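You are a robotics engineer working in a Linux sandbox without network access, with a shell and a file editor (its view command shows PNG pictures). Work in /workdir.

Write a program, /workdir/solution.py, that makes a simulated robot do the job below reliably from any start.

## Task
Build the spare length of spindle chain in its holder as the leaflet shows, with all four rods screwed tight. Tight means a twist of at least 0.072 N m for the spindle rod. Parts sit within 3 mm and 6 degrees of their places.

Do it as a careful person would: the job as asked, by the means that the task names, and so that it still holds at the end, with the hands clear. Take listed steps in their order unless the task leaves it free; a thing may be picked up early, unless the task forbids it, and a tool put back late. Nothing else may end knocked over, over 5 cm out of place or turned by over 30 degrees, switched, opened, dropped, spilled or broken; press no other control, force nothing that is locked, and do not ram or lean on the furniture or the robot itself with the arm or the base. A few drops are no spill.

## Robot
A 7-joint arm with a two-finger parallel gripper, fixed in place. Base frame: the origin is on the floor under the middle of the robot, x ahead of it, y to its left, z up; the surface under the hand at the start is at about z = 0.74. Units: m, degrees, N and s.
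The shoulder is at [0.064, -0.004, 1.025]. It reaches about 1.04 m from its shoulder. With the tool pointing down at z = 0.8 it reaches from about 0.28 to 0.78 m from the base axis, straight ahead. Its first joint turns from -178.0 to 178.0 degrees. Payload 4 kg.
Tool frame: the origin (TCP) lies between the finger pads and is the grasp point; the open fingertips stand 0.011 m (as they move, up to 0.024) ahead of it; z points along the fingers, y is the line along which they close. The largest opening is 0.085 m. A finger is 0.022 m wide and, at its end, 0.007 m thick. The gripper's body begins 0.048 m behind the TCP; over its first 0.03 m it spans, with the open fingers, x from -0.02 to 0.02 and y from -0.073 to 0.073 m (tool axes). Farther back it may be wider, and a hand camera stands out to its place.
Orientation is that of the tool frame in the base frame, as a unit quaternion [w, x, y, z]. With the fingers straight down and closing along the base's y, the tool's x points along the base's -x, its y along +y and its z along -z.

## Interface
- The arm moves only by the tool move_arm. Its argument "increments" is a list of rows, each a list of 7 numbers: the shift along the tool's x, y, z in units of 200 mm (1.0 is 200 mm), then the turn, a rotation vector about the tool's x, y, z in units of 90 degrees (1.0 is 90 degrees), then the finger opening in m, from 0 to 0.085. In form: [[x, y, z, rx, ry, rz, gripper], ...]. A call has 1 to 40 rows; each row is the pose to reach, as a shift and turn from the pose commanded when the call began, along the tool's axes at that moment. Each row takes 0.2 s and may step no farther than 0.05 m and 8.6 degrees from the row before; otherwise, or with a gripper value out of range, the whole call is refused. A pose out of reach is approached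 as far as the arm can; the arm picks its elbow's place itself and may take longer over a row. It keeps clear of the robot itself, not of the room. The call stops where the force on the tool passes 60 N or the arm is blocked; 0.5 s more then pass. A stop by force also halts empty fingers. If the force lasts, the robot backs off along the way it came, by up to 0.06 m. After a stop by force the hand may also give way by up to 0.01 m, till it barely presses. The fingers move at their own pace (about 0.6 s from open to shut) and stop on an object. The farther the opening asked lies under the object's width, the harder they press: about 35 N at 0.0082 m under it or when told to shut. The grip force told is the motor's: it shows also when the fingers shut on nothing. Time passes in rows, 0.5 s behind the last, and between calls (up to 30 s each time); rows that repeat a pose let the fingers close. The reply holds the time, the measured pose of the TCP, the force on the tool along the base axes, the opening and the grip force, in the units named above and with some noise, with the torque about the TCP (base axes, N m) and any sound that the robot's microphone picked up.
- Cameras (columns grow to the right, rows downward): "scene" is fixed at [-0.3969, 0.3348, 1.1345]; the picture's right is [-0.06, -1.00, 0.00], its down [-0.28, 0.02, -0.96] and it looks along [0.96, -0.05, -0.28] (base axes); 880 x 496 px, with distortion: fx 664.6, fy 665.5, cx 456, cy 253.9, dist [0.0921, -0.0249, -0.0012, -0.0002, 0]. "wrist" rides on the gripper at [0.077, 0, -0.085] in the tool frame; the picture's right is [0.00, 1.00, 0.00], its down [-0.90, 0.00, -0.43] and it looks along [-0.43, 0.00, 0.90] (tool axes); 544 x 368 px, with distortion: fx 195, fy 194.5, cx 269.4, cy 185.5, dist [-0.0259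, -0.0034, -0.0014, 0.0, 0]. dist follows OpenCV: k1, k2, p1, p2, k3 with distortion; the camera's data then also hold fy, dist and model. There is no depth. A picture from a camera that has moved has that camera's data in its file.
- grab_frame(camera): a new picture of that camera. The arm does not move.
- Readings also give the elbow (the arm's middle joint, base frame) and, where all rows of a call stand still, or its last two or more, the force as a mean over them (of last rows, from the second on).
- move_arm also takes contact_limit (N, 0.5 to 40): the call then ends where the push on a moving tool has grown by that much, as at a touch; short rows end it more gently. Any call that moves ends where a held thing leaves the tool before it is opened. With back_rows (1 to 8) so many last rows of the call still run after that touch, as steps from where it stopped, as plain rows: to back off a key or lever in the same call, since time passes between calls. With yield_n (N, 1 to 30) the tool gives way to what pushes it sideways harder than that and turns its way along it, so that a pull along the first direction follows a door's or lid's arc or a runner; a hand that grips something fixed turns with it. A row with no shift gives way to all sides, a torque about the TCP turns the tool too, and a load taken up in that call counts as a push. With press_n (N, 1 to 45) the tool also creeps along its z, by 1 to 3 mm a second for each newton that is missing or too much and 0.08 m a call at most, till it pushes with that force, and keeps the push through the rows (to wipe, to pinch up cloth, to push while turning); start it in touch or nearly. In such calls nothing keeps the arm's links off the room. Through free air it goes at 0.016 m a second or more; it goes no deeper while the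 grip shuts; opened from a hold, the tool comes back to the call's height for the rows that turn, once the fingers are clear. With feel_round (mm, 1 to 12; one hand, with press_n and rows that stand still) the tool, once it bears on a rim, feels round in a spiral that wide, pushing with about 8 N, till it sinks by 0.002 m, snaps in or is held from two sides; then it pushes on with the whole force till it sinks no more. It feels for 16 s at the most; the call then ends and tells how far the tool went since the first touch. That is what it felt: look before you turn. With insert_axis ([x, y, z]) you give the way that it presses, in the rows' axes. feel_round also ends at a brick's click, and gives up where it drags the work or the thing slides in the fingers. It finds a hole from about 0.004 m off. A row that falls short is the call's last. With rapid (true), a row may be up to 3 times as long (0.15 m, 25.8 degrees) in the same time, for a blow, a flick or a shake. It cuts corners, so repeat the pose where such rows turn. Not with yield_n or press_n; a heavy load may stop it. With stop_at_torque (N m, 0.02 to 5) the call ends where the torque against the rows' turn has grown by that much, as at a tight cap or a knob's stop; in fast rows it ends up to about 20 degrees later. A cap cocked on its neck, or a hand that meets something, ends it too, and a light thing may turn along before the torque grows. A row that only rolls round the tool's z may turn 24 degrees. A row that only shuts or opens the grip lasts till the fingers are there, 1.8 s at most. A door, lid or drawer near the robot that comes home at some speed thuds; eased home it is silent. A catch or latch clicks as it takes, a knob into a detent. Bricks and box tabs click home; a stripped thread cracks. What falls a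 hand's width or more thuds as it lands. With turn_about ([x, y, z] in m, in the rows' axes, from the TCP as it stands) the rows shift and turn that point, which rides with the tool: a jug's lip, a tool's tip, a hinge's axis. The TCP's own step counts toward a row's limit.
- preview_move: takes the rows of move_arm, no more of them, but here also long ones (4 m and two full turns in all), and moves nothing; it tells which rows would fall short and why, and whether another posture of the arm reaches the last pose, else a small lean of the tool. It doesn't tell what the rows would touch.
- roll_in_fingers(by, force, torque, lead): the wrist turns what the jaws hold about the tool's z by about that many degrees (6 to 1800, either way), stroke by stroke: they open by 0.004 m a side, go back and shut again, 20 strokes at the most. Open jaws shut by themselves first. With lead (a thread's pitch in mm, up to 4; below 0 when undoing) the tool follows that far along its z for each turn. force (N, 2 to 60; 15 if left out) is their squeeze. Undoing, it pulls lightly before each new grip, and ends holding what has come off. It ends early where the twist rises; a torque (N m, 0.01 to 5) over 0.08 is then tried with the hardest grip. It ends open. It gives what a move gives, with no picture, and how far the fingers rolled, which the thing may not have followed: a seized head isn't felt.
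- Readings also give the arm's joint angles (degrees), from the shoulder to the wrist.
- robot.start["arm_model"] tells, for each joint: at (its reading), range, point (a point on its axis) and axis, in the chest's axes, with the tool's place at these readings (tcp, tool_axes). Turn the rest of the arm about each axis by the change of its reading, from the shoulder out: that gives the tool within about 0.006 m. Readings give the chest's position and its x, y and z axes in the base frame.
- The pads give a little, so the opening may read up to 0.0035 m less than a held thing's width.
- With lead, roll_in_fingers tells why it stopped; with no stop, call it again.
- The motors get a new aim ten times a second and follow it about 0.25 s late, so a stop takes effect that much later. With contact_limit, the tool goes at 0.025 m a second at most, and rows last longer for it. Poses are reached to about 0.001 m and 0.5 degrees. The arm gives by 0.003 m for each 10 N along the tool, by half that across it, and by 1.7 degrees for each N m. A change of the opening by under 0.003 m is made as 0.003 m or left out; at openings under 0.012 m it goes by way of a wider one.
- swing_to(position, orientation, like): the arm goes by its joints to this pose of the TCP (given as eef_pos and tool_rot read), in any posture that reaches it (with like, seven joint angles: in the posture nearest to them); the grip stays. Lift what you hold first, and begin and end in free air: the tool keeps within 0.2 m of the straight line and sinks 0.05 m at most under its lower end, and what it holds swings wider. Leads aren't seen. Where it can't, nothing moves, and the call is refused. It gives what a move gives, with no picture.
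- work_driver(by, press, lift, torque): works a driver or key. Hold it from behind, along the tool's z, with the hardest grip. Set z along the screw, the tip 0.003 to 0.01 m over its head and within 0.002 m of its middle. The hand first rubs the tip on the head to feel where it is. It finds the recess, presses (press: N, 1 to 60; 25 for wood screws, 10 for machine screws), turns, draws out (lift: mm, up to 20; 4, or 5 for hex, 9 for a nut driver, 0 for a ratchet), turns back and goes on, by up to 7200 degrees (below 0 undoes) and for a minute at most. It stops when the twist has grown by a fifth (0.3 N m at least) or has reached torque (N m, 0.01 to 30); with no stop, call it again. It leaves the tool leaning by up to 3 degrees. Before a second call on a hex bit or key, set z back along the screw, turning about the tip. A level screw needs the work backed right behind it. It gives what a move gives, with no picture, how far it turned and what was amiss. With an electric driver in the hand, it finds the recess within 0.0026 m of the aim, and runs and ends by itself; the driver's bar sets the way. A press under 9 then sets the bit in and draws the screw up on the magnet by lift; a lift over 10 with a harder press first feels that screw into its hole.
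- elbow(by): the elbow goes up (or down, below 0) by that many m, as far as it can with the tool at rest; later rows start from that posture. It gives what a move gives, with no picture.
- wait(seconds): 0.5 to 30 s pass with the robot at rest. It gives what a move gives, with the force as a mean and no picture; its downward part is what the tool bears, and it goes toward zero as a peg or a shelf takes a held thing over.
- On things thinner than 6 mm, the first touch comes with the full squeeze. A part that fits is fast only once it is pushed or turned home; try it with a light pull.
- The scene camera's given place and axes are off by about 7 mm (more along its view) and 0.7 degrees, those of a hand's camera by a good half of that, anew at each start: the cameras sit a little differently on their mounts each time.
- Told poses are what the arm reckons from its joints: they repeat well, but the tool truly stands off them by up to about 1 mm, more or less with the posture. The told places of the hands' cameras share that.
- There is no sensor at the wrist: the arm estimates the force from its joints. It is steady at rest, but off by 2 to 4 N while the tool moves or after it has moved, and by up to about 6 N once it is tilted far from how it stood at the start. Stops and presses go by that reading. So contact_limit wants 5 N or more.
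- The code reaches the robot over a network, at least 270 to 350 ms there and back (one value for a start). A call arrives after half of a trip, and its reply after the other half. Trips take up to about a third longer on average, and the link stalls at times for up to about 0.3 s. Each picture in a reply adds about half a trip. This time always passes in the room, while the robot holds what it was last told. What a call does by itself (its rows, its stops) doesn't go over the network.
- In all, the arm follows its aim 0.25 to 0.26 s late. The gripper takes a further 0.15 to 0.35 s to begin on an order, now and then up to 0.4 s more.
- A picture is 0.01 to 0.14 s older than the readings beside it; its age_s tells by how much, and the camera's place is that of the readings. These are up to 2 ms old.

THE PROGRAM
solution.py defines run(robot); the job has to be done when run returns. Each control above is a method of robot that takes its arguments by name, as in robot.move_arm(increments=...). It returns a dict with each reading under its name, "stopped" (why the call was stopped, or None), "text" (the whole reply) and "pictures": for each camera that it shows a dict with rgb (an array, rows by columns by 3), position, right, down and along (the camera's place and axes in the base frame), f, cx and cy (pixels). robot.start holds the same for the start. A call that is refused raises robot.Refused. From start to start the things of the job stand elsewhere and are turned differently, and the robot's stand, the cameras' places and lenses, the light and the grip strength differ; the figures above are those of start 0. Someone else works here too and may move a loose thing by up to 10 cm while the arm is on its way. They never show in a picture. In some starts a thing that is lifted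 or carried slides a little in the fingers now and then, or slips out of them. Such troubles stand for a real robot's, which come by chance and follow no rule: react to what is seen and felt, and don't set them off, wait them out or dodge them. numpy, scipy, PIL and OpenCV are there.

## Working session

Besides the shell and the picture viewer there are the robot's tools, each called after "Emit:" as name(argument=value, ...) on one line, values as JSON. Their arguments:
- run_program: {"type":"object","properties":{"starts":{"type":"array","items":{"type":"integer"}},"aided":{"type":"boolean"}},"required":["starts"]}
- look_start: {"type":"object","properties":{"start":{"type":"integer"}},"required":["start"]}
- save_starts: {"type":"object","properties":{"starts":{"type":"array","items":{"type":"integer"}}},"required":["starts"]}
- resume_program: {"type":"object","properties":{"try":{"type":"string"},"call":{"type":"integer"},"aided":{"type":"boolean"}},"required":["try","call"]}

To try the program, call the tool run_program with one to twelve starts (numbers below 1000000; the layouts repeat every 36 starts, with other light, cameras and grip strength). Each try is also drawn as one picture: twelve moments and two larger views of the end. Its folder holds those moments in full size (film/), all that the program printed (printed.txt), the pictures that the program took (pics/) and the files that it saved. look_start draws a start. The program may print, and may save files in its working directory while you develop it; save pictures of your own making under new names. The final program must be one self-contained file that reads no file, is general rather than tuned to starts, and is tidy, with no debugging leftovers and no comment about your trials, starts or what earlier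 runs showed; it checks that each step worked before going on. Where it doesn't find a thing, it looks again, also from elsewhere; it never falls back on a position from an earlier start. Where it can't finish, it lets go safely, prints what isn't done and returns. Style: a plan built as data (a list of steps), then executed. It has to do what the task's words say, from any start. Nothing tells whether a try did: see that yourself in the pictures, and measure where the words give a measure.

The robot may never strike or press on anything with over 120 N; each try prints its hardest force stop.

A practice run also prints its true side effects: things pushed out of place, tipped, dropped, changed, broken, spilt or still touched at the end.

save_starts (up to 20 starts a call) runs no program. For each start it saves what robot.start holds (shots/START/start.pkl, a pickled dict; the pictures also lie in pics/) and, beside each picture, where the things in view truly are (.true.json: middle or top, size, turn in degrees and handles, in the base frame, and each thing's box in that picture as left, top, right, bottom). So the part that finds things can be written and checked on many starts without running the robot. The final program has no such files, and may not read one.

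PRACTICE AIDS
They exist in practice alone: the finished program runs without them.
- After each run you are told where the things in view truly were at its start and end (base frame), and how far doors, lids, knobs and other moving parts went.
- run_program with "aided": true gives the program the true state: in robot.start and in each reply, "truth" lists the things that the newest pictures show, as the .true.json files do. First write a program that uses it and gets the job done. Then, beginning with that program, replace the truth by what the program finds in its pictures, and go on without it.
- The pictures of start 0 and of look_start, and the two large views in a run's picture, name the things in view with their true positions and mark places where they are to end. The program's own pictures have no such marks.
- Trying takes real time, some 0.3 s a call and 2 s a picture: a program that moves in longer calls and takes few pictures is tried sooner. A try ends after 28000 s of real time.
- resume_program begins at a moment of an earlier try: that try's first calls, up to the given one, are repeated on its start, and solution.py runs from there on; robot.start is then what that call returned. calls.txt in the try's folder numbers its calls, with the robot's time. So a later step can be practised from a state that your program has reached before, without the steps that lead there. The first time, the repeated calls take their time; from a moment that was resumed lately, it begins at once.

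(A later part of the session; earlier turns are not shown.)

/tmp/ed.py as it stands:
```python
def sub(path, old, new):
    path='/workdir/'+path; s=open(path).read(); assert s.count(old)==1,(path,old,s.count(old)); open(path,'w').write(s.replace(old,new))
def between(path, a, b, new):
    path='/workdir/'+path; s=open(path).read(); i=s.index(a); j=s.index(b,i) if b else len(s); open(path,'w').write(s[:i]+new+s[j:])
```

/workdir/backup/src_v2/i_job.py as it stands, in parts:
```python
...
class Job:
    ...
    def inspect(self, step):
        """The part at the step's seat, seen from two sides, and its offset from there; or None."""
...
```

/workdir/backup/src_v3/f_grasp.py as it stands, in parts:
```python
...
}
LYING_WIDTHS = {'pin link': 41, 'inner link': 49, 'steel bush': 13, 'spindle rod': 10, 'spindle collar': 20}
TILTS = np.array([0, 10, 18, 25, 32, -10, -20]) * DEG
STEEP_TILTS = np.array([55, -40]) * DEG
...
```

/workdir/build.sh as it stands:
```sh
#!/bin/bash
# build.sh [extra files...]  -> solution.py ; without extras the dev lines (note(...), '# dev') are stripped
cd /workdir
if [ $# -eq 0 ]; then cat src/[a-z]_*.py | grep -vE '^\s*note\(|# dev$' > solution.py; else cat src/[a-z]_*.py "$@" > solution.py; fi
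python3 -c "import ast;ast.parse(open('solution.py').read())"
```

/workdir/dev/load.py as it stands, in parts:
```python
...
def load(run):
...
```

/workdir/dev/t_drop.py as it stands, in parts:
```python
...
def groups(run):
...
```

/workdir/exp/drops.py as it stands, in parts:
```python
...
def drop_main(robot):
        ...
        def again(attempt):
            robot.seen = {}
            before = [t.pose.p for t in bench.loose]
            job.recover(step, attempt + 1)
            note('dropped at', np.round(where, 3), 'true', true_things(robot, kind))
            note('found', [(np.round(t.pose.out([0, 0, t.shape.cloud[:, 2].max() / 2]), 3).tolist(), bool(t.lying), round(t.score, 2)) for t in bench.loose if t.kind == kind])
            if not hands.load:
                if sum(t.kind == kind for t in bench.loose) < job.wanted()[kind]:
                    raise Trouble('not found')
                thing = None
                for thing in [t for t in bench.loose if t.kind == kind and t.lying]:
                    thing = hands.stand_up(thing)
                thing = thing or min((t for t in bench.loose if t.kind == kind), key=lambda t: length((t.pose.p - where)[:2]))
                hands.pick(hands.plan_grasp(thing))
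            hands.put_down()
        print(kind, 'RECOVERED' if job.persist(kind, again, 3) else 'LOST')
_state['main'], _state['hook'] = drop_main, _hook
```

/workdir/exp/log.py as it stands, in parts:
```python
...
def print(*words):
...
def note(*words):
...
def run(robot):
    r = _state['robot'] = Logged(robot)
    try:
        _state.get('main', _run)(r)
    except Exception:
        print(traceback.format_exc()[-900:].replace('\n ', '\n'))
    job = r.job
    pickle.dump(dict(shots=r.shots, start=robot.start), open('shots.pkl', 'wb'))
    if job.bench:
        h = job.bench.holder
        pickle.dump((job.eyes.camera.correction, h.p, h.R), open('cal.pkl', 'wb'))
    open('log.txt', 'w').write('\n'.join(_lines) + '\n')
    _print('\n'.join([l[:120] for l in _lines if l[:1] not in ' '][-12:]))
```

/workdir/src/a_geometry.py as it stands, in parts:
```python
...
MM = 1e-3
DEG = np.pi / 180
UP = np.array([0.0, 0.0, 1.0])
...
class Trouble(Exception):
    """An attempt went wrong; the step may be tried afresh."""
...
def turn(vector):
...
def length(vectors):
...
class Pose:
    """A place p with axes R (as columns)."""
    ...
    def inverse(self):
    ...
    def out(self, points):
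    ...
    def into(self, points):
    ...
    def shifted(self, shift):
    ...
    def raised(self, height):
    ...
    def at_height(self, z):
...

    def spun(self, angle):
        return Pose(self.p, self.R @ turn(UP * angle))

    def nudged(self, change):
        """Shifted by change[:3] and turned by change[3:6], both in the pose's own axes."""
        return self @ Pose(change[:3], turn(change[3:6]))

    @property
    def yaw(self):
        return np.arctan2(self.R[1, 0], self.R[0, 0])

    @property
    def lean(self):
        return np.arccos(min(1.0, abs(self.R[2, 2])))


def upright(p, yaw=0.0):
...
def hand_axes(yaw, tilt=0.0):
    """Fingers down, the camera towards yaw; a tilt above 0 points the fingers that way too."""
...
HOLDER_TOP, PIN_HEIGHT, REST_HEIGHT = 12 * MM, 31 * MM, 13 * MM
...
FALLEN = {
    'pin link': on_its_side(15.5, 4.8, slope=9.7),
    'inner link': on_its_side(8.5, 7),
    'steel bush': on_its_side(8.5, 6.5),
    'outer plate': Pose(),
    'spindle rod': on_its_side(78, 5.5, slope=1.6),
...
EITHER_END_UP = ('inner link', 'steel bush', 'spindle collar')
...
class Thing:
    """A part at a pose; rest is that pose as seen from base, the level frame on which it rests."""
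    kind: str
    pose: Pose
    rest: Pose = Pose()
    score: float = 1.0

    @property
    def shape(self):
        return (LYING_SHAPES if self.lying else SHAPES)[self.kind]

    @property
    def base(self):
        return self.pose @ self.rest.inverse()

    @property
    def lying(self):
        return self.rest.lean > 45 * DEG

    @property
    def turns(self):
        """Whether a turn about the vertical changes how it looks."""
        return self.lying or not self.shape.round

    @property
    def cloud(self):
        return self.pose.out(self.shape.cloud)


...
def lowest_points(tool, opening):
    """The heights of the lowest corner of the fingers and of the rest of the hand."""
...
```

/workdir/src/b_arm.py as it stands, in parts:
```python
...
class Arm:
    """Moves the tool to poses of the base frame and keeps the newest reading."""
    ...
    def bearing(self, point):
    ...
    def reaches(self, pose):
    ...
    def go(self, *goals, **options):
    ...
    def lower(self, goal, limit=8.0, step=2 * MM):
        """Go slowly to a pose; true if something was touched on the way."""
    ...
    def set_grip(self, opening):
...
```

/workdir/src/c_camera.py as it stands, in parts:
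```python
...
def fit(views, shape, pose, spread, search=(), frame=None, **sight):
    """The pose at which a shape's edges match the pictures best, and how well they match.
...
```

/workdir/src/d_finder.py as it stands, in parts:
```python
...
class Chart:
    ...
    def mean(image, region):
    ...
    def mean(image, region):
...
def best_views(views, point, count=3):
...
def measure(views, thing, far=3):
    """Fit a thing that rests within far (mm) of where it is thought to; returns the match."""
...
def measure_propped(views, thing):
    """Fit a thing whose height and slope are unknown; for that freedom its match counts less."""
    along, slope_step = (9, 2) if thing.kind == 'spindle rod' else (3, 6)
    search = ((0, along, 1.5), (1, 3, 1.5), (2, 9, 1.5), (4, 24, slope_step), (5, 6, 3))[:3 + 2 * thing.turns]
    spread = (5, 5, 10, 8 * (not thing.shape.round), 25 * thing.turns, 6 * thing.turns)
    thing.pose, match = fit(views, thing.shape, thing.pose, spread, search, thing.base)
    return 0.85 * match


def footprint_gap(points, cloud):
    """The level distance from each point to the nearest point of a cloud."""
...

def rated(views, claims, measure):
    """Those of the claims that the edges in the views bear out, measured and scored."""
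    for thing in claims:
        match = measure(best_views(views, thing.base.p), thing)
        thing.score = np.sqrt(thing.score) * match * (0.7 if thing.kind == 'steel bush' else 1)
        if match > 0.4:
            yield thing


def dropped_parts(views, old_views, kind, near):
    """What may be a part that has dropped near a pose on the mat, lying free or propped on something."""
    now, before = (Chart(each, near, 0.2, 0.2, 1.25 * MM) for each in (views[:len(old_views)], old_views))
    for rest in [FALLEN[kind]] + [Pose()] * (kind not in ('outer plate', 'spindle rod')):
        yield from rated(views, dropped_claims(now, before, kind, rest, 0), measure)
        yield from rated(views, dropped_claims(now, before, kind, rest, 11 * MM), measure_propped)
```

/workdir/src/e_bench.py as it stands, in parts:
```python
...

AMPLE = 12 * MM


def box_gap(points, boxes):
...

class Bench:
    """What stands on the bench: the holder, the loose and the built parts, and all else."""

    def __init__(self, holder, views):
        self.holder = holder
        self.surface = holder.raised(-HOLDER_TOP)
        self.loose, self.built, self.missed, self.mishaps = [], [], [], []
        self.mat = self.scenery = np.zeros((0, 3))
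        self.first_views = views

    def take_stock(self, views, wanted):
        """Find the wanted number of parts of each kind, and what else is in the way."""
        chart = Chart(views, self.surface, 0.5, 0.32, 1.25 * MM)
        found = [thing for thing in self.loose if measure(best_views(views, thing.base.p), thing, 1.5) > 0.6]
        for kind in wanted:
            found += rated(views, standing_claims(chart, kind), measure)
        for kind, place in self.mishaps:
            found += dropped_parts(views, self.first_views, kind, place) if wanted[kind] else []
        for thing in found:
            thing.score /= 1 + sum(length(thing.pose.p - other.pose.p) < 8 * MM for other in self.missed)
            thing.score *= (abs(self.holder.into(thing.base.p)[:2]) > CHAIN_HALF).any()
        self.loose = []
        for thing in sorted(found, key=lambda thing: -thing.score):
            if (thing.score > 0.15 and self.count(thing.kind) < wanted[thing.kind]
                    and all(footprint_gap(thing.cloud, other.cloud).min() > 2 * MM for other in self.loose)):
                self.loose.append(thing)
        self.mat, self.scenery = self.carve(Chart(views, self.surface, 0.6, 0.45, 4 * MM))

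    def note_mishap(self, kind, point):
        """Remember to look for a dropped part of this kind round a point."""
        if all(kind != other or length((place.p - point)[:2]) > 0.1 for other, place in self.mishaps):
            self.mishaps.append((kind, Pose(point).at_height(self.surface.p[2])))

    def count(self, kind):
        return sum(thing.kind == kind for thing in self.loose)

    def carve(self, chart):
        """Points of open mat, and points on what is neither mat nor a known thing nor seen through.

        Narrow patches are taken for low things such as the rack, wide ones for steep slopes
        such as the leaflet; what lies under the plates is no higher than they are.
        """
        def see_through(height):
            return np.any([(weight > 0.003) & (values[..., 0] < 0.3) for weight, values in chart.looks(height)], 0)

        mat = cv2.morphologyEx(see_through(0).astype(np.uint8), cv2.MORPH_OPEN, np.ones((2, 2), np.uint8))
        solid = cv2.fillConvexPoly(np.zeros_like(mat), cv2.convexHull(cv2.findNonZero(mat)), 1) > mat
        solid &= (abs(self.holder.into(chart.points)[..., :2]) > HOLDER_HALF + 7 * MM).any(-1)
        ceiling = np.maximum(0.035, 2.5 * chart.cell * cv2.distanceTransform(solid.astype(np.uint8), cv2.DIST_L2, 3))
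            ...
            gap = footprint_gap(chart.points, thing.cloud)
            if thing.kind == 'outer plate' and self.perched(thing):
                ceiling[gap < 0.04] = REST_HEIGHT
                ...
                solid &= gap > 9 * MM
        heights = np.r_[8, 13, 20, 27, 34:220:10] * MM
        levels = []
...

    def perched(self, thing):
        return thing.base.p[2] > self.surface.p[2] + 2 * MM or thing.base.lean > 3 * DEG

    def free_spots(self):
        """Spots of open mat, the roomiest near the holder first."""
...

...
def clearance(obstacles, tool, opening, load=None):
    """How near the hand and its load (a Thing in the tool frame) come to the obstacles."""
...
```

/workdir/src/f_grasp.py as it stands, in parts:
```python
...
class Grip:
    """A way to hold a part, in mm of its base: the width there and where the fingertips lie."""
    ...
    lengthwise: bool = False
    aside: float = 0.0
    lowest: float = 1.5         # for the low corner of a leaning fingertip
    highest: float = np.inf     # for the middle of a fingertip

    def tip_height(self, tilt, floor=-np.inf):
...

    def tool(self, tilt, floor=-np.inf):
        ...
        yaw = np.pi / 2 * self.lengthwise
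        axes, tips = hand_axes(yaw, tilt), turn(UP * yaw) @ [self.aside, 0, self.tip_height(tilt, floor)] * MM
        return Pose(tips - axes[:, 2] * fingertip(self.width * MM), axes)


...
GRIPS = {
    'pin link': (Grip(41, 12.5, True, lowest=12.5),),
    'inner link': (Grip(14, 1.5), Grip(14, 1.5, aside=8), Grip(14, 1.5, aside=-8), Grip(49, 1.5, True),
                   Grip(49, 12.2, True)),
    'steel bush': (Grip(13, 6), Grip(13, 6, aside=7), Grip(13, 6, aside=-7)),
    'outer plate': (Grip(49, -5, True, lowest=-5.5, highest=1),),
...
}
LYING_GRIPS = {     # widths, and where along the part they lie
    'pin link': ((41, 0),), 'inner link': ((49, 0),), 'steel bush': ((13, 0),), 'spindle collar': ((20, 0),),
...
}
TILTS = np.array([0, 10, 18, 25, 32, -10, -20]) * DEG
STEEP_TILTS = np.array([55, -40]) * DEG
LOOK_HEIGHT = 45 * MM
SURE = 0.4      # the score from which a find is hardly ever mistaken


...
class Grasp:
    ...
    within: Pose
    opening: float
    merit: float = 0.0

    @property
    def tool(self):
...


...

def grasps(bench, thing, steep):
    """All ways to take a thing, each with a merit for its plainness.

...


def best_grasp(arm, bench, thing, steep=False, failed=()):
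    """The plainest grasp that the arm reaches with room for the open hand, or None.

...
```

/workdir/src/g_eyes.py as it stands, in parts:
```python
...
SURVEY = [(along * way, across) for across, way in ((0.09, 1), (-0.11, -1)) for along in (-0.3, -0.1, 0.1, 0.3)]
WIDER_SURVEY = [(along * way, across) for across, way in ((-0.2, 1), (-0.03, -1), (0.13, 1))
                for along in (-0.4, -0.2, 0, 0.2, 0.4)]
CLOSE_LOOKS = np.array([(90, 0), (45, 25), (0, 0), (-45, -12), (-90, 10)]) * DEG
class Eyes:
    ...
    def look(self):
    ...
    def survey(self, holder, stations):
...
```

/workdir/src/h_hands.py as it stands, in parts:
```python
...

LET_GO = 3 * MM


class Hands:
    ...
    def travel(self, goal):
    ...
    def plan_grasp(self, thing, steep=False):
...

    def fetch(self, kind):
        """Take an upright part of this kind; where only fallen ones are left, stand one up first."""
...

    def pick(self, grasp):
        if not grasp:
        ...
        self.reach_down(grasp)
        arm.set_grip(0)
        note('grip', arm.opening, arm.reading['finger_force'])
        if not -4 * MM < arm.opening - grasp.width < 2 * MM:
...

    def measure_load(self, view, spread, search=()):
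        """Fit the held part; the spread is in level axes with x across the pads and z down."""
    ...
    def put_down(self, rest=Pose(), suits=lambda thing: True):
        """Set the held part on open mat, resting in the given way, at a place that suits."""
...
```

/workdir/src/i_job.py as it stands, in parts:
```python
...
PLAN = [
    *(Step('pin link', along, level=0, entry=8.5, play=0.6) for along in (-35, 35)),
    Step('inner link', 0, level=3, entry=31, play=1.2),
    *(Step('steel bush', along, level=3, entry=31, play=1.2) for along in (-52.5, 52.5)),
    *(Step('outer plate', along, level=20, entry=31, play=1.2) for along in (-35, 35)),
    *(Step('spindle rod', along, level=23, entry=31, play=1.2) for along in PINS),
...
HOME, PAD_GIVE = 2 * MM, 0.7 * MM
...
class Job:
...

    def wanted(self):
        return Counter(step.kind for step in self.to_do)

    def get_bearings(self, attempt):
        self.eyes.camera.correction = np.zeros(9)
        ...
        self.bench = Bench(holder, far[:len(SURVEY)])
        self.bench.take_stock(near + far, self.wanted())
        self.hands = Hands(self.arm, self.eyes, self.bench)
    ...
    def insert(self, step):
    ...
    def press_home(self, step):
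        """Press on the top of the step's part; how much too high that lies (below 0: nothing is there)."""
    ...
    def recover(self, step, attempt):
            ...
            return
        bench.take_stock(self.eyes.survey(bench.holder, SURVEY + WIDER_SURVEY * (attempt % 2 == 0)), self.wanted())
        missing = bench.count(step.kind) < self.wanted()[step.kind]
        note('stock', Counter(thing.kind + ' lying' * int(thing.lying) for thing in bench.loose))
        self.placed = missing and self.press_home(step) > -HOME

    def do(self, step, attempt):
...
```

```bash
cd /workdir; grep -v "^   [0-9]* load\|stock" runs/021_start3646/log.txt | cut -c1-230 | sed 's/np.float64//g' | awk '/STEP spindle collar/{s=1} /STEP outer/{s=0} !s'; echo; grep -v "^   [0-9]* load\|stock" runs/021_start3685/log.txt | cut -c1-230 | sed 's/np.float64//g' | awk '/STEP pin/{s=1} s'
```

```text
 30 STEP steel bush
   32 look [-0.3 -0.1 0.0|0.0 0.0 0.0] 1 13 0 12 -4
   37 reach False [-0.5 0.0 0.5|-0.1 -0.1 -0.0] 0.3052
   38 grip 0.0121 41.7
   64 dropped at [0.548 0.325 0.828] true [([0.523, 0.291, 0.746], -54.0, 90), ([0.352, 0.482, 0.748], 109.0, 0)]
   64 found [([0.351, 0.482, 0.749], False, (0.67)), ([0.524, 0.29, 0.747], True, (0.34))]
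steel bush: no such part is to be seen within reach
   111 dropped at [0.548 0.325 0.828] true [([0.523, 0.291, 0.746], -54.0, 90), ([0.352, 0.482, 0.748], 109.0, 0)]
   111 found [([0.351, 0.482, 0.749], False, (0.67)), ([0.52, 0.289, 0.749], False, (0.33))]
   113 look [1.2 -0.2 0.0|0.0 0.0 0.0] 0.4091 13 0 -2 8
   118 reach False [0.1 -0.3 -0.2|-0.1 -0.0 0.1] 0.3052
   119 grip 0 31.8
steel bush: the fingers missed the steel bush
   138 dropped at [0.548 0.325 0.828] true [([0.524, 0.291, 0.746], -50.0, 90), ([0.352, 0.482, 0.748], 109.0, 0)]
   138 found [([0.351, 0.482, 0.749], False, (0.67)), ([0.521, 0.287, 0.749], False, (0.35))]
   140 look [1.2 4.4 0.0|0.0 0.0 0.0] 0.3983 13 20 -5 12
steel bush: the steel bush is no longer where it was
steel bush LOST
 356 STEP outer plate
   358 look [0.6 -0.3 0.0|0.0 0.0 -0.2] 0.852 49 0 12 -7
   363 reach False [-0.3 0.1 0.1|0.1 -0.1 0.1] 2.018
   364 grip 0.0491 41.4
   392 press [0.2 -0.6 7.0|0.0 0.0 0.1] False 0.0082
   393 dropped at [0.422 0.421 0.798] true []
   393 found [([0.388, 0.44, 0.755], False, (0.62))]
outer plate: not found
   448 press [-0.6 0.5 7.3|0.1 -0.1 0.3] False 0.0074
   449 dropped at [0.422 0.421 0.798] true []
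   449 found [([0.389, 0.44, 0.755], False, (0.62))]
outer plate: not found
   472 press [0.0 0.2 7.7|-0.1 -0.2 0.1] False 0.009
   473 dropped at [0.422 0.421 0.798] true []
   473 found [([0.389, 0.439, 0.755], False, (0.62))]
outer plate: not found
outer plate LOST
 473 STEP spindle rod
   475 look [-0.4 -0.7 0.0|0.0 0.0 0.0] 0.9126 6 0 12 7
   480 reach False [-0.2 -0.1 0.7|0.1 -0.2 -0.3] 0
   481 grip 0.0066 41.5
  ! 482 move_arm stopped in row 2: the held thing left the tool; the commanded pose is now the measured one [] [6.3, 52.0, -39.7, 59.1, 31.0, 78.0, -10.3]
set-up failed spindle rod the part slipped out of the fingers

 170 STEP pin link
   172 look [0.2 0.2 0.0|0.0 0.0 0.3] 0.9457 41 0 11 -82
   174 reach False [-0.2 -0.2 0.6|-0.1 -0.2 0.3] 1.599
   175 grip 0.0408 34.8
   201 dropped at [0.5   0.241 0.819] true [([0.523, 0.4, 0.755], -122.0, 0), ([0.517, 0.231, 0.745], 41.0, 99)]
   201 found [([0.522, 0.4, 0.756], False, (0.93)), ([0.516, 0.231, 0.745], True, (0.62))]
   203 look [1.0 -0.1 -0.8|0.0 -0.8 0.1] 0.7537 41 20 -14 -75
   208 reach True [-2.9 -0.9 -8.7|0.5 0.1 -0.1] 1.503
pin link: the fingers met something beside the pin link
   256 dropped at [0.5   0.241 0.819] true [([0.523, 0.4, 0.755], -122.0, 0), ([0.517, 0.231, 0.745], 41.0, 99)]
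   256 found [([0.522, 0.4, 0.756], False, (0.93)), ([0.516, 0.232, 0.745], True, (0.64))]
   258 look [1.0 0.1 0.7|-0.0 0.6 -0.1] 0.6417 41 18 -17 105
   263 reach True [2.2 0.6 -8.9|-0.5 -0.1 -0.1] 1.521
pin link: the fingers met something beside the pin link
   281 dropped at [0.5   0.241 0.819] true [([0.523, 0.4, 0.755], -122.0, 0), ([0.517, 0.231, 0.745], 41.0, 99)]
   281 found [([0.522, 0.4, 0.756], False, (0.93)), ([0.516, 0.231, 0.745], True, (0.64))]
   283 look [0.3 -0.1 -0.5|0.0 -0.0 0.0] 0.6658 41 10 -20 -76
   288 reach True [1.7 -0.6 -9.1|0.6 -0.2 -0.0] 1.575
pin link: the fingers met something beside the pin link
pin link LOST
 288 STEP outer plate
   290 look [0.1 -0.2 0.0|0.0 0.0 -0.3] 0.7962 49 0 12 -7
   295 reach False [0.6 -1.4 -0.3|0.2 -0.3 -0.1] 2.018
   296 grip 0.0492 34.7
   320 dropped at [0.429 0.447 0.798] true [([0.431, 0.444, 0.751], -44.0, 24), ([0.445, 0.487, 0.754], -50.0, 0)]
   320 found [([0.444, 0.487, 0.755], False, (0.61)), ([0.424, 0.451, 0.753], False, (0.29))]
   322 look [-4.5 1.9 0.0|0.0 -0.0 -0.7] 0.3377 49 7 -9 -17
outer plate: the outer plate is no longer where it was
   370 dropped at [0.429 0.447 0.798] true [([0.431, 0.444, 0.751], -44.0, 24), ([0.445, 0.487, 0.754], -50.0, 0)]
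   370 found [([0.445, 0.487, 0.755], False, (0.61)), ([0.427, 0.448, 0.753], False, (0.18))]
   372 look [-4.6 0.4 0.0|-0.0 -0.0 6.0] 0.8322 49 15 -4 -1
   377 reach True [0.2 0.9 -1.8|-0.2 -0.2 0.2] 0.8432
  ! 379 move_arm stopped in row 1: the force on the tool passed its limit at 60 N (the readings are from after the stop); the commanded pose is now the measured one [] [44.1, 48.5, 1.9, 88.1, -23.6, 37.8, 23.5]
   379 grip 0.0281 0
outer plate: the fingers missed the outer plate
   405 press [0.1 0.6 7.6|-0.2 -0.2 0.1] False 0.0089
   406 dropped at [0.429 0.447 0.798] true [([0.44, 0.442, 0.749], -52.0, 19), ([0.445, 0.487, 0.754], -50.0, 0)]
   406 found [([0.444, 0.487, 0.755], False, (0.61))]
outer plate: not found
outer plate LOST
 406 STEP spindle rod
   408 look [-0.3 -0.1 0.0|0.0 0.0 0.0] 1 6 0 12 6
   413 reach False [0.0 -0.4 0.5|0.1 0.3 -0.0] 0
   414 grip 0.0067 34.2
   437 dropped at [0.655 0.287 0.799] true [([0.572, 0.238, 0.746], 130.0, 91), ([0.69, 0.236, 0.811], 135.0, 0), ([0.724, 0.202, 0.811], 135.0, 0), ([0.758, 0.168, 0.811], 135.0, 0)]
   437 found [([0.757, 0.168, 0.812], False, (0.99)), ([0.723, 0.203, 0.812], False, (0.98)), ([0.69, 0.236, 0.812], False, (0.98)), ([0.571, 0.238, 0.746], True, (0.83))]
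   439 look [0.5 -0.0 -0.5|-0.0 0.1 -0.0] 0.5587 14 0 -1 19
   444 reach True [0.7 0.2 1.6|0.3 -0.0 0.2] 0.349
   446 grip 0 27.8
spindle rod: the fingers missed the spindle rod
   495 dropped at [0.655 0.287 0.799] true [([0.572, 0.238, 0.746], 130.0, 91), ([0.69, 0.236, 0.811], 135.0, 0), ([0.724, 0.202, 0.811], 135.0, 0), ([0.758, 0.168, 0.811], 135.0, 0)]
   495 found [([0.757, 0.169, 0.812], False, (0.99)), ([0.724, 0.202, 0.812], False, (0.98)), ([0.69, 0.236, 0.812], False, (0.98)), ([0.571, 0.238, 0.746], True, (0.83))]
   497 look [1.0 0.1 3.2|0.0 -0.3 0.0] 0.6026 10 20 -6 17
   502 reach True [0.0 -0.5 1.1|-0.1 0.1 -0.0] 0.1637
   504 grip 0.0067 34.9
   507 put [0.39605225 0.20165459 0.76660072] [0.0 -0.6 0.2|0.2 -0.1 -0.2] 20 -76
   513 look [0.2 -0.0 -0.6|0.0 -0.2 0.0] 0.7852 10 40 11 106
   518 reach True [1.2 -0.7 0.3|-0.1 -0.2 -0.2] 0.1334
   520 grip 0.0112 34.7
   524 put [0.4084232  0.19669042 0.83410516] [2.2 0.3 -1.4|-0.3 -0.1 -0.1] 51 -89
   529 look [-2.1 0.7 0.0|0.0 0.0 0.0] 0.9615 6 0 12 3
   531 reach False [-0.1 -0.3 -0.3|-0.2 -0.2 -0.0] 0
   532 grip 0.0067 34.8
   535 put [0.41843475 0.17941726 0.86719911] [-0.4 0.2 0.1|0.1 0.1 0.0] 0 3
spindle rod RECOVERED
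```

```bash
cd /workdir; grep -B3 -A3 "left the tool" runs/*/log.txt runs/*/printed.txt | cut -c1-200; grep -h -B2 "no longer" runs/01[6-9]*/log.txt | cut -c1-150
```

```text
runs/020_start11/log.txt-   163 reach False [-0.4 0.4 0.2|0.0 0.0 0.1] 0.6139
runs/020_start11/log.txt-   164 grip 0.0195 38.5
runs/020_start11/log.txt-   165 load [-0.0 0.7 0.0|0.0 0.0 -0.0] 0.9898
runs/020_start11/log.txt:  ! 169 move_arm stopped in row 7: the held thing left the tool; the commanded pose is now the measured one [] [32.4, 4.4, -5.2, 144.8, -133.3, 23.8, 150.8]
runs/020_start11/log.txt-set-up failed spindle collar the part slipped out of the fingers
runs/020_start11/log.txt- 169 STEP inner link
runs/020_start11/log.txt-   171 look [-0.6 1.0 0.0|0.0 0.0 1.7] 0.7532 49 0 0 -3
--
runs/021_start3607/log.txt-   66 look [-0.8 0.0 -0.7|-0.0 8.0 0.0] 0.569 13 40 9 88
runs/021_start3607/log.txt-   71 reach True [1.5 0.6 0.7|0.1 0.0 -0.1] 0.2338
runs/021_start3607/log.txt-   73 grip 0.012 32.8
runs/021_start3607/log.txt:  ! 74 move_arm stopped in row 2: the held thing left the tool; the commanded pose is now the measured one [] [83.4, 70.4, 2.7, 41.6, 35.2, 83.9, 62.9]
runs/021_start3607/log.txt-steel bush: the part slipped out of the fingers
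runs/021_start3607/log.txt-  ! 77 move_arm None ['out of reach, approached as far as the arm can: row 3 (row 3: joint 4, 6 at its end (1 is at the shoulder); short by 0.004 m and 7.0 degrees)'] [79.1,
runs/021_start3607/log.txt-   122 stock Counter({'spindle rod': 4, 'spindle collar': 4, 'pin link': 2, 'outer plate': 2, 'inner link': 1, 'steel bush': 1, 'steel bush lying': 1})
--
runs/021_start3646/log.txt-   475 look [-0.4 -0.7 0.0|0.0 0.0 0.0] 0.9126 6 0 12 7
runs/021_start3646/log.txt-   480 reach False [-0.2 -0.1 0.7|0.1 -0.2 -0.3] 0
runs/021_start3646/log.txt-   481 grip 0.0066 41.5
runs/021_start3646/log.txt:  ! 482 move_arm stopped in row 2: the held thing left the tool; the commanded pose is now the measured one [] [6.3, 52.0, -39.7, 59.1, 31.0, 78.0, -10.3]
runs/021_start3646/log.txt-set-up failed spindle rod the part slipped out of the fingers
runs/021_start3646/log.txt-   499 stock Counter({'spindle collar': 4, 'spindle rod': 4, 'pin link': 2, 'steel bush': 2, 'outer plate': 2, 'inner link': 1})
--
runs/015_start1/printed.txt-  106 grip 0.0119 32.6
runs/015_start1/printed.txt-  106 held0 [-0.4 0.0 0.0|0.1 0.2 0.1]
runs/015_start1/printed.txt-  107 load [-0.5 -0.4 0.0|-0.0 -0.0 -0.0] 1
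runs/015_start1/printed.txt:  ! 109 move_arm stopped in row 13: the held thing left the tool; the commanded pose is now the measured one []
runs/015_start1/printed.txt-Traceback (most recent call last):
runs/015_start1/printed.txt-  File "solution.py", line 1325, in run
runs/015_start1/printed.txt-    _run(r)
   215 put [0.27806536 0.31664252 0.77508508] [-1.1 -0.6 -3.7|-0.1 -0.2 -0.2] 1 5
   220 look [-2.1 1.1 0.0|0.0 0.0 -0.6] 0.3386 41 0 12 4
pin link at +35 mm: the pin link is no longer where it was
--
 379 STEP spindle collar at -17.5 mm
   381 look [0.0 0.0 0.0|0.0 0.0 0.0] 0 20 10 6 23
spindle collar at -17.5 mm: the spindle collar is no longer where it was
```

View /workdir/runs/021_start3646/film.png

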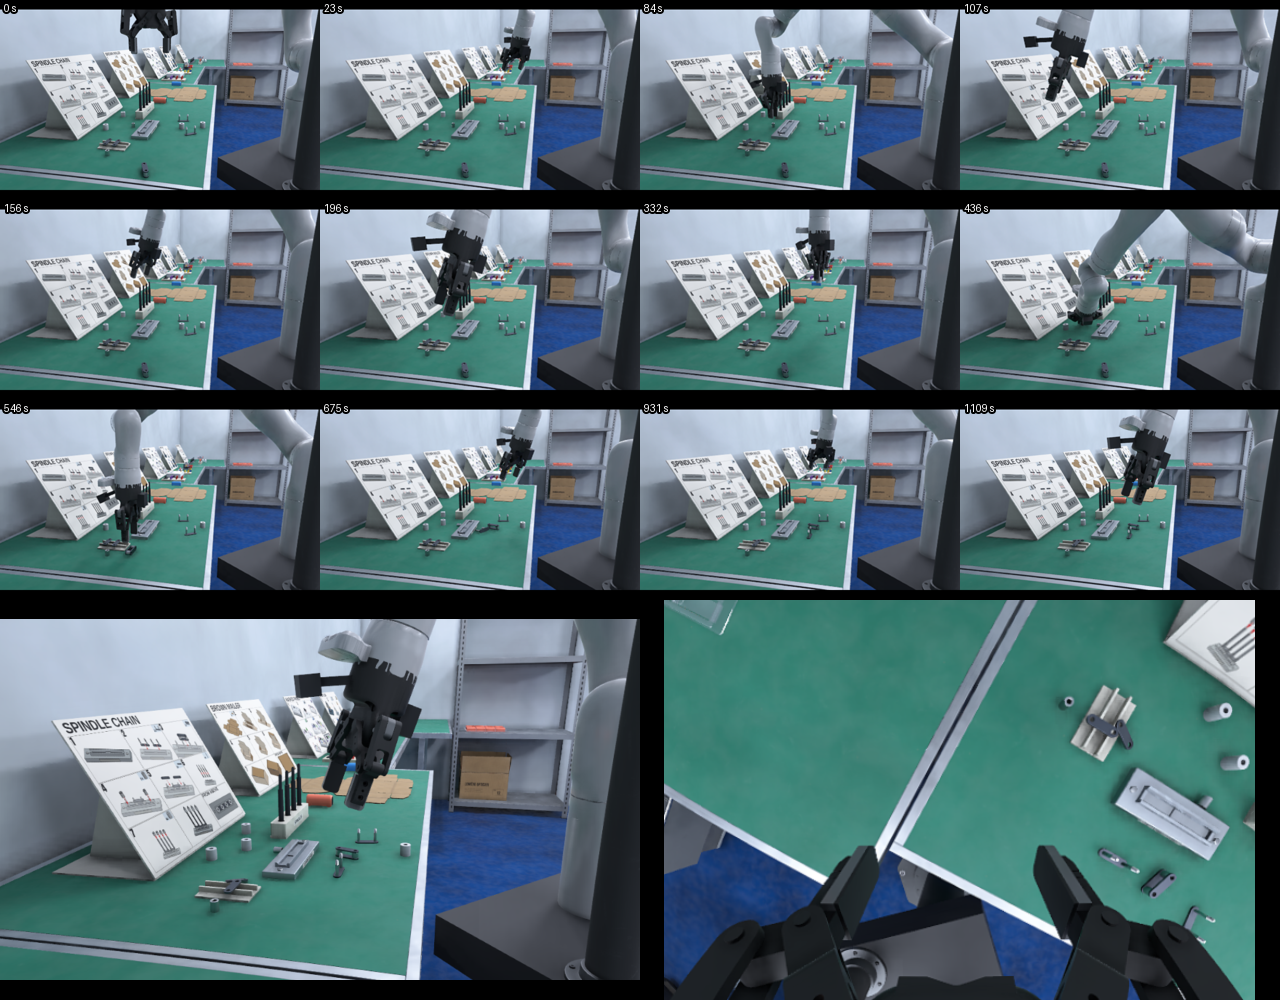

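```bash
cd /workdir; cp -r src backup/src_v4; python3 - <<'E'
import sys; sys.path.insert(0,'/tmp')
from ed import *
# geometry
sub('src/a_geometry.py',"    score: float = 1.0\n","    score: float = 1.0\n    propped: bool = False\n")
sub('src/a_geometry.py',"""    @property
    def turns(self):""","""    @property
    def fallen(self):
        return self.lying or self.propped

    @property
    def turns(self):""")
# finder
sub('src/d_finder.py',"""    thing.pose, match = fit(views, thing.shape, thing.pose, spread, search, thing.base)
    return 0.85 * match
""","""    thing.pose, match = fit(views, thing.shape, thing.pose, spread, search, thing.base)
    base = upright(thing.base.p, thing.base.yaw).at_height(thing.cloud[:, 2].min())
    thing.rest, thing.propped = base.inverse() @ thing.pose, True
    return 0.85 * match
""")
between('src/d_finder.py',"def rated(","def dropped_parts",'''def apart(thing, other):
    """Whether two finds can be two parts, not one part found twice."""
    gaps = footprint_gap(thing.cloud, other.cloud)
    return gaps.mean() > 6 * MM and (thing.fallen or other.fallen or gaps.min() > 2 * MM)


def rated(views, claims, measure):
    """The claims, measured and scored by how well the edges in the views bear them out."""
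    for thing in claims:
        match = measure(best_views(views, thing.base.p), thing)
        plain = thing.kind == 'steel bush' and not thing.lying
        thing.score = np.sqrt(thing.score) * match * (0.7 if plain else 1) * (1 if match > 0.4 else 0.3)
    return claims


''')
# bench
sub('src/e_bench.py',"AMPLE = 12 * MM\n","AMPLE = 12 * MM\nSURE = 0.4      # the score from which a find is hardly ever mistaken\n")
sub('src/e_bench.py',"self.loose, self.built, self.missed, self.mishaps = [], [], [], []","self.finds, self.loose, self.built, self.missed, self.mishaps = [], [], [], [], []")
between('src/e_bench.py',"        self.loose = []\n        for thing in sorted","        self.mat, self.scenery = self.carve",'''        self.finds, self.loose = sorted(found, key=lambda thing: -thing.score), []
        for thing in self.finds:
            if (thing.score > 0.15 and self.count(thing.kind) < wanted[thing.kind]
                    and all(apart(thing, other) for other in self.loose)):
                self.loose.append(thing)
''')
sub('src/e_bench.py',"    def note_mishap(",'''    def doubtful_spots(self, kind, wanted):
        """Where a closer look may show a part of this kind, if too few are known for sure."""
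        sure, spots = [thing for thing in self.loose if thing.score > SURE and not thing.fallen], []
        for thing in self.finds if sum(thing.kind == kind for thing in sure) < wanted else []:
            if (thing.kind == kind and all(apart(thing, other) for other in sure)
                    and all(length(thing.base.p - spot) > 0.06 for spot in spots)):
                spots.append(thing.base.p)
        return spots[:2]

    def note_mishap(''')
between('src/e_bench.py',"            if thing.kind == 'outer plate' and self.perched(thing):","        heights = np.r_","""            if thing.fallen or thing.base.p[2] < self.surface.p[2] + 2 * MM:
                solid &= gap > 9 * MM
            elif thing.kind == 'outer plate':
                ceiling[gap < 0.04] = REST_HEIGHT
""")
between('src/e_bench.py',"    def perched(","    def free_spots","")
# grasp
sub('src/f_grasp.py',"SURE = 0.4      # the score from which a find is hardly ever mistaken\n","")
sub('src/f_grasp.py',"    aside: float = 0.0\n","    aside: float = 0.0          # along the pads\n    across: float = 0.0         # along the line in which they close\n")
sub('src/f_grasp.py',"        axes, tips = hand_axes(yaw, tilt), turn(UP * yaw) @ [self.aside, 0, self.tip_height(tilt, floor)] * MM\n","        axes = hand_axes(yaw, tilt)\n        tips = turn(UP * yaw) @ [self.aside, self.across, self.tip_height(tilt, floor)] * MM\n")
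between('src/f_grasp.py',"LYING_GRIPS = {","TILTS = np","LYING_WIDTHS = {'pin link': 41, 'inner link': 49, 'steel bush': 13, 'spindle rod': 10, 'spindle collar': 20}\n")
sub('src/f_grasp.py',"    opening: float\n    merit: float = 0.0\n","    opening: float\n    slack: float    # how far short of its depth it still holds\n    merit: float\n")
between('src/f_grasp.py',"def grasps(","def best_grasp",'''def pinches(thing):
    """Grips round slices of a part just as it lies, with their spins and costs."""
    for spin, aside in product(np.arange(4) * np.pi / 2, range(-60, 61, 10)):
        points = Pose().spun(spin).into(thing.rest.out(thing.shape.cloud)) / MM
        middle = points[:, 0].mean()
        piece = points[abs(points[:, 0] - middle - aside) < 8]
        if abs(aside) < np.ptp(points[:, 0]) / 2 and len(piece) > 8 and np.ptp(piece[:, 1]) < 60:
            (_, left, low), (_, right, _) = piece.min(0), piece.max(0)
            grip = Grip(right - left, low + 1, aside=middle + aside, across=(left + right) / 2, lowest=low + 0.5)
            yield grip, spin, 0.1 * abs(aside)


def grasps(bench, thing, steep):
    """All ways to take a thing, each with a merit for its plainness.

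    Steep grasps lean over the upper end of a lying part, so that a quarter turn stands it up.
    """
    floor = (bench.surface.p[2] - thing.base.p[2]) / MM + 0.5
    if steep:
        holds = [(Grip(LYING_WIDTHS[thing.kind], 1, lowest=0.5), spin, 0) for spin in (0, np.pi)]
    elif thing.fallen:
        holds = pinches(thing)
    else:
        holds = [(grip, spin * DEG, 3 * (rank > 0)) for rank, grip in enumerate(GRIPS[thing.kind])
                 for spin in range(0, 360, 180 if thing.turns else 15)]
    for (grip, spin, cost), tilt, play in product(holds, STEEP_TILTS if steep else TILTS, (5, 3)):
        slack = grip.highest - grip.tip_height(tilt, floor)
        grasp = Grasp(thing, grip.width * MM, spin, grip.tool(tilt, floor), (grip.width + 2 * play) * MM,
                      (slack + 1 if slack < np.inf else 3) * MM,
                      (1.5 * (play - 5) - cost - 0.15 * abs(tilt) / DEG * (not steep)) * MM)
        if slack >= 0 and (not steep or thing.kind in EITHER_END_UP or grasp.tool.R[:, 2] @ thing.pose.R[:, 2] < 0):
            yield grasp


''')
# hands
between('src/h_hands.py',"    def fetch(","    def pick(",'''    def inspect(self, spot):
        """Near views of a spot from several sides, each from as low as is clear."""
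        arm, obstacles, views = self.arm, self.bench.obstacles(), []
        arm.grip = 0.085
        for yaw, tilt in CLOSE_LOOKS[::2]:
            for height in np.arange(0.07, 0.2, 0.02):
                pose = Pose(spot + UP * height, hand_axes(arm.bearing(spot) + yaw, tilt))
                if arm.reaches(pose) and clearance(obstacles, pose, arm.grip) >= AMPLE:
                    self.travel(pose)
                    views.append(self.eyes.look())
                    break
        return views

    def fetch(self, kind):
        """Take an upright part of this kind; where only fallen ones are left, stand one up first."""
        things = [thing for thing in self.bench.loose if thing.kind == kind]
        options = [grasp for grasp in map(self.plan_grasp, things) if grasp]
        grasp = max(options, default=None, key=lambda grasp: (
            not grasp.thing.fallen, grasp.merit - 0.02 * length(grasp.thing.pose.p - self.bench.holder.p)))
        self.pick(self.plan_grasp(self.stand_up(grasp.thing)) if grasp and grasp.thing.fallen else grasp)

    def stand_up(self, thing):
        """Turn a fallen part upright; if the hand cannot lean there, first lay it where it can."""
        def roomy(lying):
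            grasp = self.plan_grasp(lying, steep=True)
            return grasp and grasp.merit > 6 * MM

        if thing.propped:
            self.pick(self.plan_grasp(thing))
            self.bench.loose.remove(self.put_down(thing.rest))
            raise Trouble(f'the {thing.kind} was propped on something and now lies on the mat')
        if not roomy(thing):
            self.pick(self.plan_grasp(thing))
            thing = self.put_down(thing.rest, roomy)
        self.pick(self.plan_grasp(thing, steep=True))
        if self.load.pose.R[2, 2] > 0:
            self.load.pose = self.load.pose.nudged([0, 0, self.load.shape.cloud[:, 2].max(), np.pi, 0, 0])
        return self.put_down()

''')
between('src/h_hands.py',"        arm.set_grip(0)\n","    def measure_load",'''        arm.set_grip(grasp.width - SQUEEZE)
        note('grip', arm.opening, arm.reading['finger_force'])
        give = 9 * MM if thing.propped else 4 * MM
        if not max(1.5 * MM, grasp.width - give) < arm.opening < grasp.width + give / 2:
            arm.set_grip(grasp.opening)
            raise Trouble(f'the fingers missed the {thing.kind}')
        self.failed.pop()
        self.bench.loose.remove(thing)
        base = arm.pose.inverse() @ thing.base.spun(0 if thing.fallen else grasp.spin)
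        base = base.shifted([0, grasp.within.inverse().p[1] - base.p[1], 0])
        self.load, self.width = Thing(thing.kind, base @ thing.rest), grasp.width
        if not thing.fallen and thing.kind != 'spindle rod':
            self.measure_load(self.eyes.look(), (1, 0.5, 0, 0, 0, 3))
        arm.go(arm.aim.raised(LOOK_HEIGHT))

    def reach_down(self, grasp):
        """Lower the open fingers round a part; where they have to graze what it lies on, feel for that."""
        arm, tool, mat = self.arm, grasp.tool, self.bench.surface.p[2]
        grazes = grasp.thing.propped or lowest_points(tool, grasp.width)[0] < mat + 1.2 * MM
        swing = lowest_points(tool, grasp.opening)[0] - lowest_points(tool, grasp.width)[0]
        touched = arm.lower(arm.aim.at_height(tool.p[2] - grazes * (swing + 8 * MM)), step=(2 if grazes else 4) * MM)
        note('reach', touched, tool.inverse() @ arm.pose, swing / MM)
        if touched and arm.pose.p[2] > tool.p[2] + grasp.slack:
            raise Trouble(f'the fingers met something beside the {grasp.thing.kind}')
        if grazes or touched:
            arm.go(arm.aim.raised(swing + 0.5 * MM))

''')
sub('src/h_hands.py',"LET_GO = 3 * MM\n","LET_GO, SQUEEZE = 3 * MM, 12 * MM\n")
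sub('src/i_job.py',"""        bench.take_stock(self.eyes.survey(bench.holder, SURVEY + WIDER_SURVEY * (attempt % 2 == 0)), self.wanted())
        missing = bench.count(step.kind) < self.wanted()[step.kind]
        note('stock', Counter(thing.kind + ' lying' * int(thing.lying) for thing in bench.loose))
        self.placed = missing and self.press_home(step) > -HOME
""","""        wanted, views = self.wanted(), self.eyes.survey(bench.holder, SURVEY + WIDER_SURVEY * (attempt % 2 == 0))
        bench.take_stock(views, wanted)
        spots = bench.doubtful_spots(step.kind, wanted[step.kind])
        note('doubts', np.round(spots, 3).tolist(), [(round(float(t.score), 2), bool(t.lying), t.propped) for t in bench.loose if t.kind == step.kind])
        self.placed = bool(spots) and self.press_home(step) > -HOME
        if spots and not self.placed:
            bench.take_stock(views + [view for spot in spots for view in hands.inspect(spot)], wanted)
            note('stock', [(np.round(t.base.p, 3).tolist(), round(float(t.score), 2), bool(t.lying), t.propped) for t in bench.loose if t.kind == step.kind])
""")
E
grep -n "perched" src/*
```

```text
(no output)
```

```bash
cd /workdir; python3 - <<'E'
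import sys; sys.path.insert(0,'/tmp')
from ed import *
between('src/e_bench.py',"    def doubtful_spots(","    def note_mishap(",'''    @property
    def sure(self):
        return [thing for thing in self.loose if thing.score > SURE and not thing.fallen]

    def doubtful_spots(self, kind):
        """Where a closer look may show another part of this kind."""
        spots = []
        for thing in self.finds:
            if (thing.kind == kind and all(apart(thing, other) for other in self.sure)
                    and all(length(thing.base.p - spot) > 0.06 for spot in spots)):
                spots.append(thing.base.p)
        return spots[:2]

''')
between('src/e_bench.py',"    def count(","    def carve(","")
sub('src/e_bench.py',"self.count(thing.kind)","kinds(self.loose)[thing.kind]")
sub('src/e_bench.py',"class Bench:","def kinds(items):\n    return Counter(item.kind for item in items)\n\n\nclass Bench:")
between('src/i_job.py',"    def wanted(","    def get_bearings","")
sub('src/i_job.py',"near + far, self.wanted())","near + far, kinds(self.to_do))")
between('src/i_job.py',"        wanted, views = self.wanted()","    def do(",'''        views = self.eyes.survey(bench.holder, SURVEY + WIDER_SURVEY * (attempt % 2 == 0))
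        bench.take_stock(views, kinds(self.to_do))
        missing = kinds(bench.sure)[step.kind] < kinds(self.to_do)[step.kind]
        note('stock', missing, [(np.round(t.base.p, 3).tolist(), round(float(t.score), 2), int(t.lying), int(t.propped)) for t in bench.loose if t.kind == step.kind])
        self.placed = (self.placed or missing) and self.press_home(step) > -HOME
        if missing and not self.placed:
            views += [view for spot in bench.doubtful_spots(step.kind) for view in hands.inspect(spot)]
            note('doubts', np.round(bench.doubtful_spots(step.kind), 3).tolist())
            bench.take_stock(views, kinds(self.to_do))
            note('stock', [(np.round(t.base.p, 3).tolist(), round(float(t.score), 2), int(t.lying), int(t.propped)) for t in bench.loose if t.kind == step.kind])

''')
s=open('exp/drops.py').read()
s=s.replace("job.wanted()","kinds(job.to_do)").replace("t.kind == kind and t.lying","t.kind == kind and t.fallen").replace("again, 3)","again, 4)")
i=s.index("            note('found'"); j=s.index("\n",i); s=s[:i]+s[j+1:]
open('exp/drops.py','w').write(s)
sub('dev/t_drop.py',"bench","bench") if False else None
E
./build.sh exp/log.py exp/drops.py; cd dev; cat > t_tmp.py <<'E'
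from t_drop import *
G=groups('020_start11'); h,allv,far=next(G); b=Bench(h,far); b.take_stock(allv,kinds(PLAN))
d=pickle.load(open('runs/020_start11/shots.pkl','rb'))
class R: start=d['start']
arm=Arm(R)
for kind in FALLEN:
    t=Thing(kind,upright(b.free_spots()[0],.3)@FALLEN[kind],FALLEN[kind],propped=kind=='outer plate')
    print(kind,[(round(g.width),round(g.aside),round(g.across),round(g.height,1),round(s/DEG)) for g,s,c in pinches(t) if s<3])
    t0=time.time(); g=best_grasp(arm,b,t); print('   ',g.width,g.merit,time.time()-t0, g.slack)
E
python3 t_tmp.py
```

```text
pin link [(49, -11, 0, np.float64(1.0), 0), (41, -1, 0, np.float64(2.4), 0), (41, 9, 0, np.float64(1.1), 0), (32, -20, 0, np.float64(1.0), 90), (32, -10, 0, np.float64(1.0), 90), (5, 0, 14, np.float64(1.0), 90), (32, 10, 0, np.float64(1.0), 90), (32, 20, 0, np.float64(1.0), 90)]
    0.040884711682419375 0.011751252605849418 0.015178918838500977 0.003
inner link [(49, 0, 0, np.float64(1.0), 0), (17, -20, 0, np.float64(1.0), 90), (17, -10, 0, np.float64(1.0), 90), (17, 0, 0, np.float64(1.0), 90), (17, 10, 0, np.float64(1.0), 90), (17, 20, 0, np.float64(1.0), 90)]
    0.04873099392564522 0.011751527953185344 0.01483607292175293 0.003
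steel bush [(13, 0, 0, np.float64(1.1), 0), (17, 0, 0, np.float64(1.1), 90)]
    0.012750208645241996 0.011751527953185344 0.0071794986724853516 0.003
outer plate [(14, -20, 0, np.float64(1.0), 0), (14, -10, 0, np.float64(1.0), 0), (14, 0, 0, np.float64(1.0), 0), (14, 10, 0, np.float64(1.0), 0), (14, 20, 0, np.float64(1.0), 0), (49, 0, 0, np.float64(1.0), 90)]
    0.014 0.011751527953185344 0.014117240905761719 0.003
spindle rod [(14, -69, 0, np.float64(1.4), 0), (14, -59, 0, np.float64(1.1), 0), (14, -49, 0, np.float64(1.1), 0), (10, -39, 0, np.float64(2.5), 0), (10, -29, 0, np.float64(2.3), 0), (10, -19, 0, np.float64(2.0), 0), (10, -9, 0, np.float64(1.7), 0), (10, 1, 0, np.float64(1.4), 0), (10, 11, 0, np.float64(1.2), 0), (10, 21, 0, np.float64(1.0), 0), (6, 31, 0, np.float64(2.5), 0), (6, 41, 0, np.float64(2.4), 0), (6, 51, 0, np.float64(2.2), 0)]
    0.009807852804032303 0.011747744579955748 0.025763750076293945 0.003
spindle collar [(20, -10, 0, np.float64(1.1), 0), (20, 0, 0, np.float64(1.1), 0), (20, 10, 0, np.float64(1.1), 0), (22, 0, 0, np.float64(1.1), 90)]
    0.01975376681190276 0.011751527953185344 0.010530710220336914 0.003
```

```bash
cd /workdir; python3 - <<'E'
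import sys; sys.path.insert(0,'/tmp')
from ed import *
sub('src/f_grasp.py',"- middle - aside) < 8]","- middle - aside) < 11]")
sub('src/f_grasp.py',"        middle = points[:, 0].mean()\n","        middle, half = points[:, 0].mean(), np.ptp(points[:, 0]) / 2\n")
sub('src/f_grasp.py',"abs(aside) < np.ptp(points[:, 0]) / 2 and","abs(aside) < half and")
sub('src/f_grasp.py',"yield grip, spin, 0.1 * abs(aside)","yield grip, spin, 0.1 * abs(aside) + 2 * (grip.width < half)")
sub('exp/log.py',"[l[:120] for l in _lines if l[:1] not in ' '][-12:]","[l[:120] for l in _lines if l[:1] not in ' '][-14:]")
E
./build.sh exp/log.py exp/drops.py
```

```text
(no output)
```

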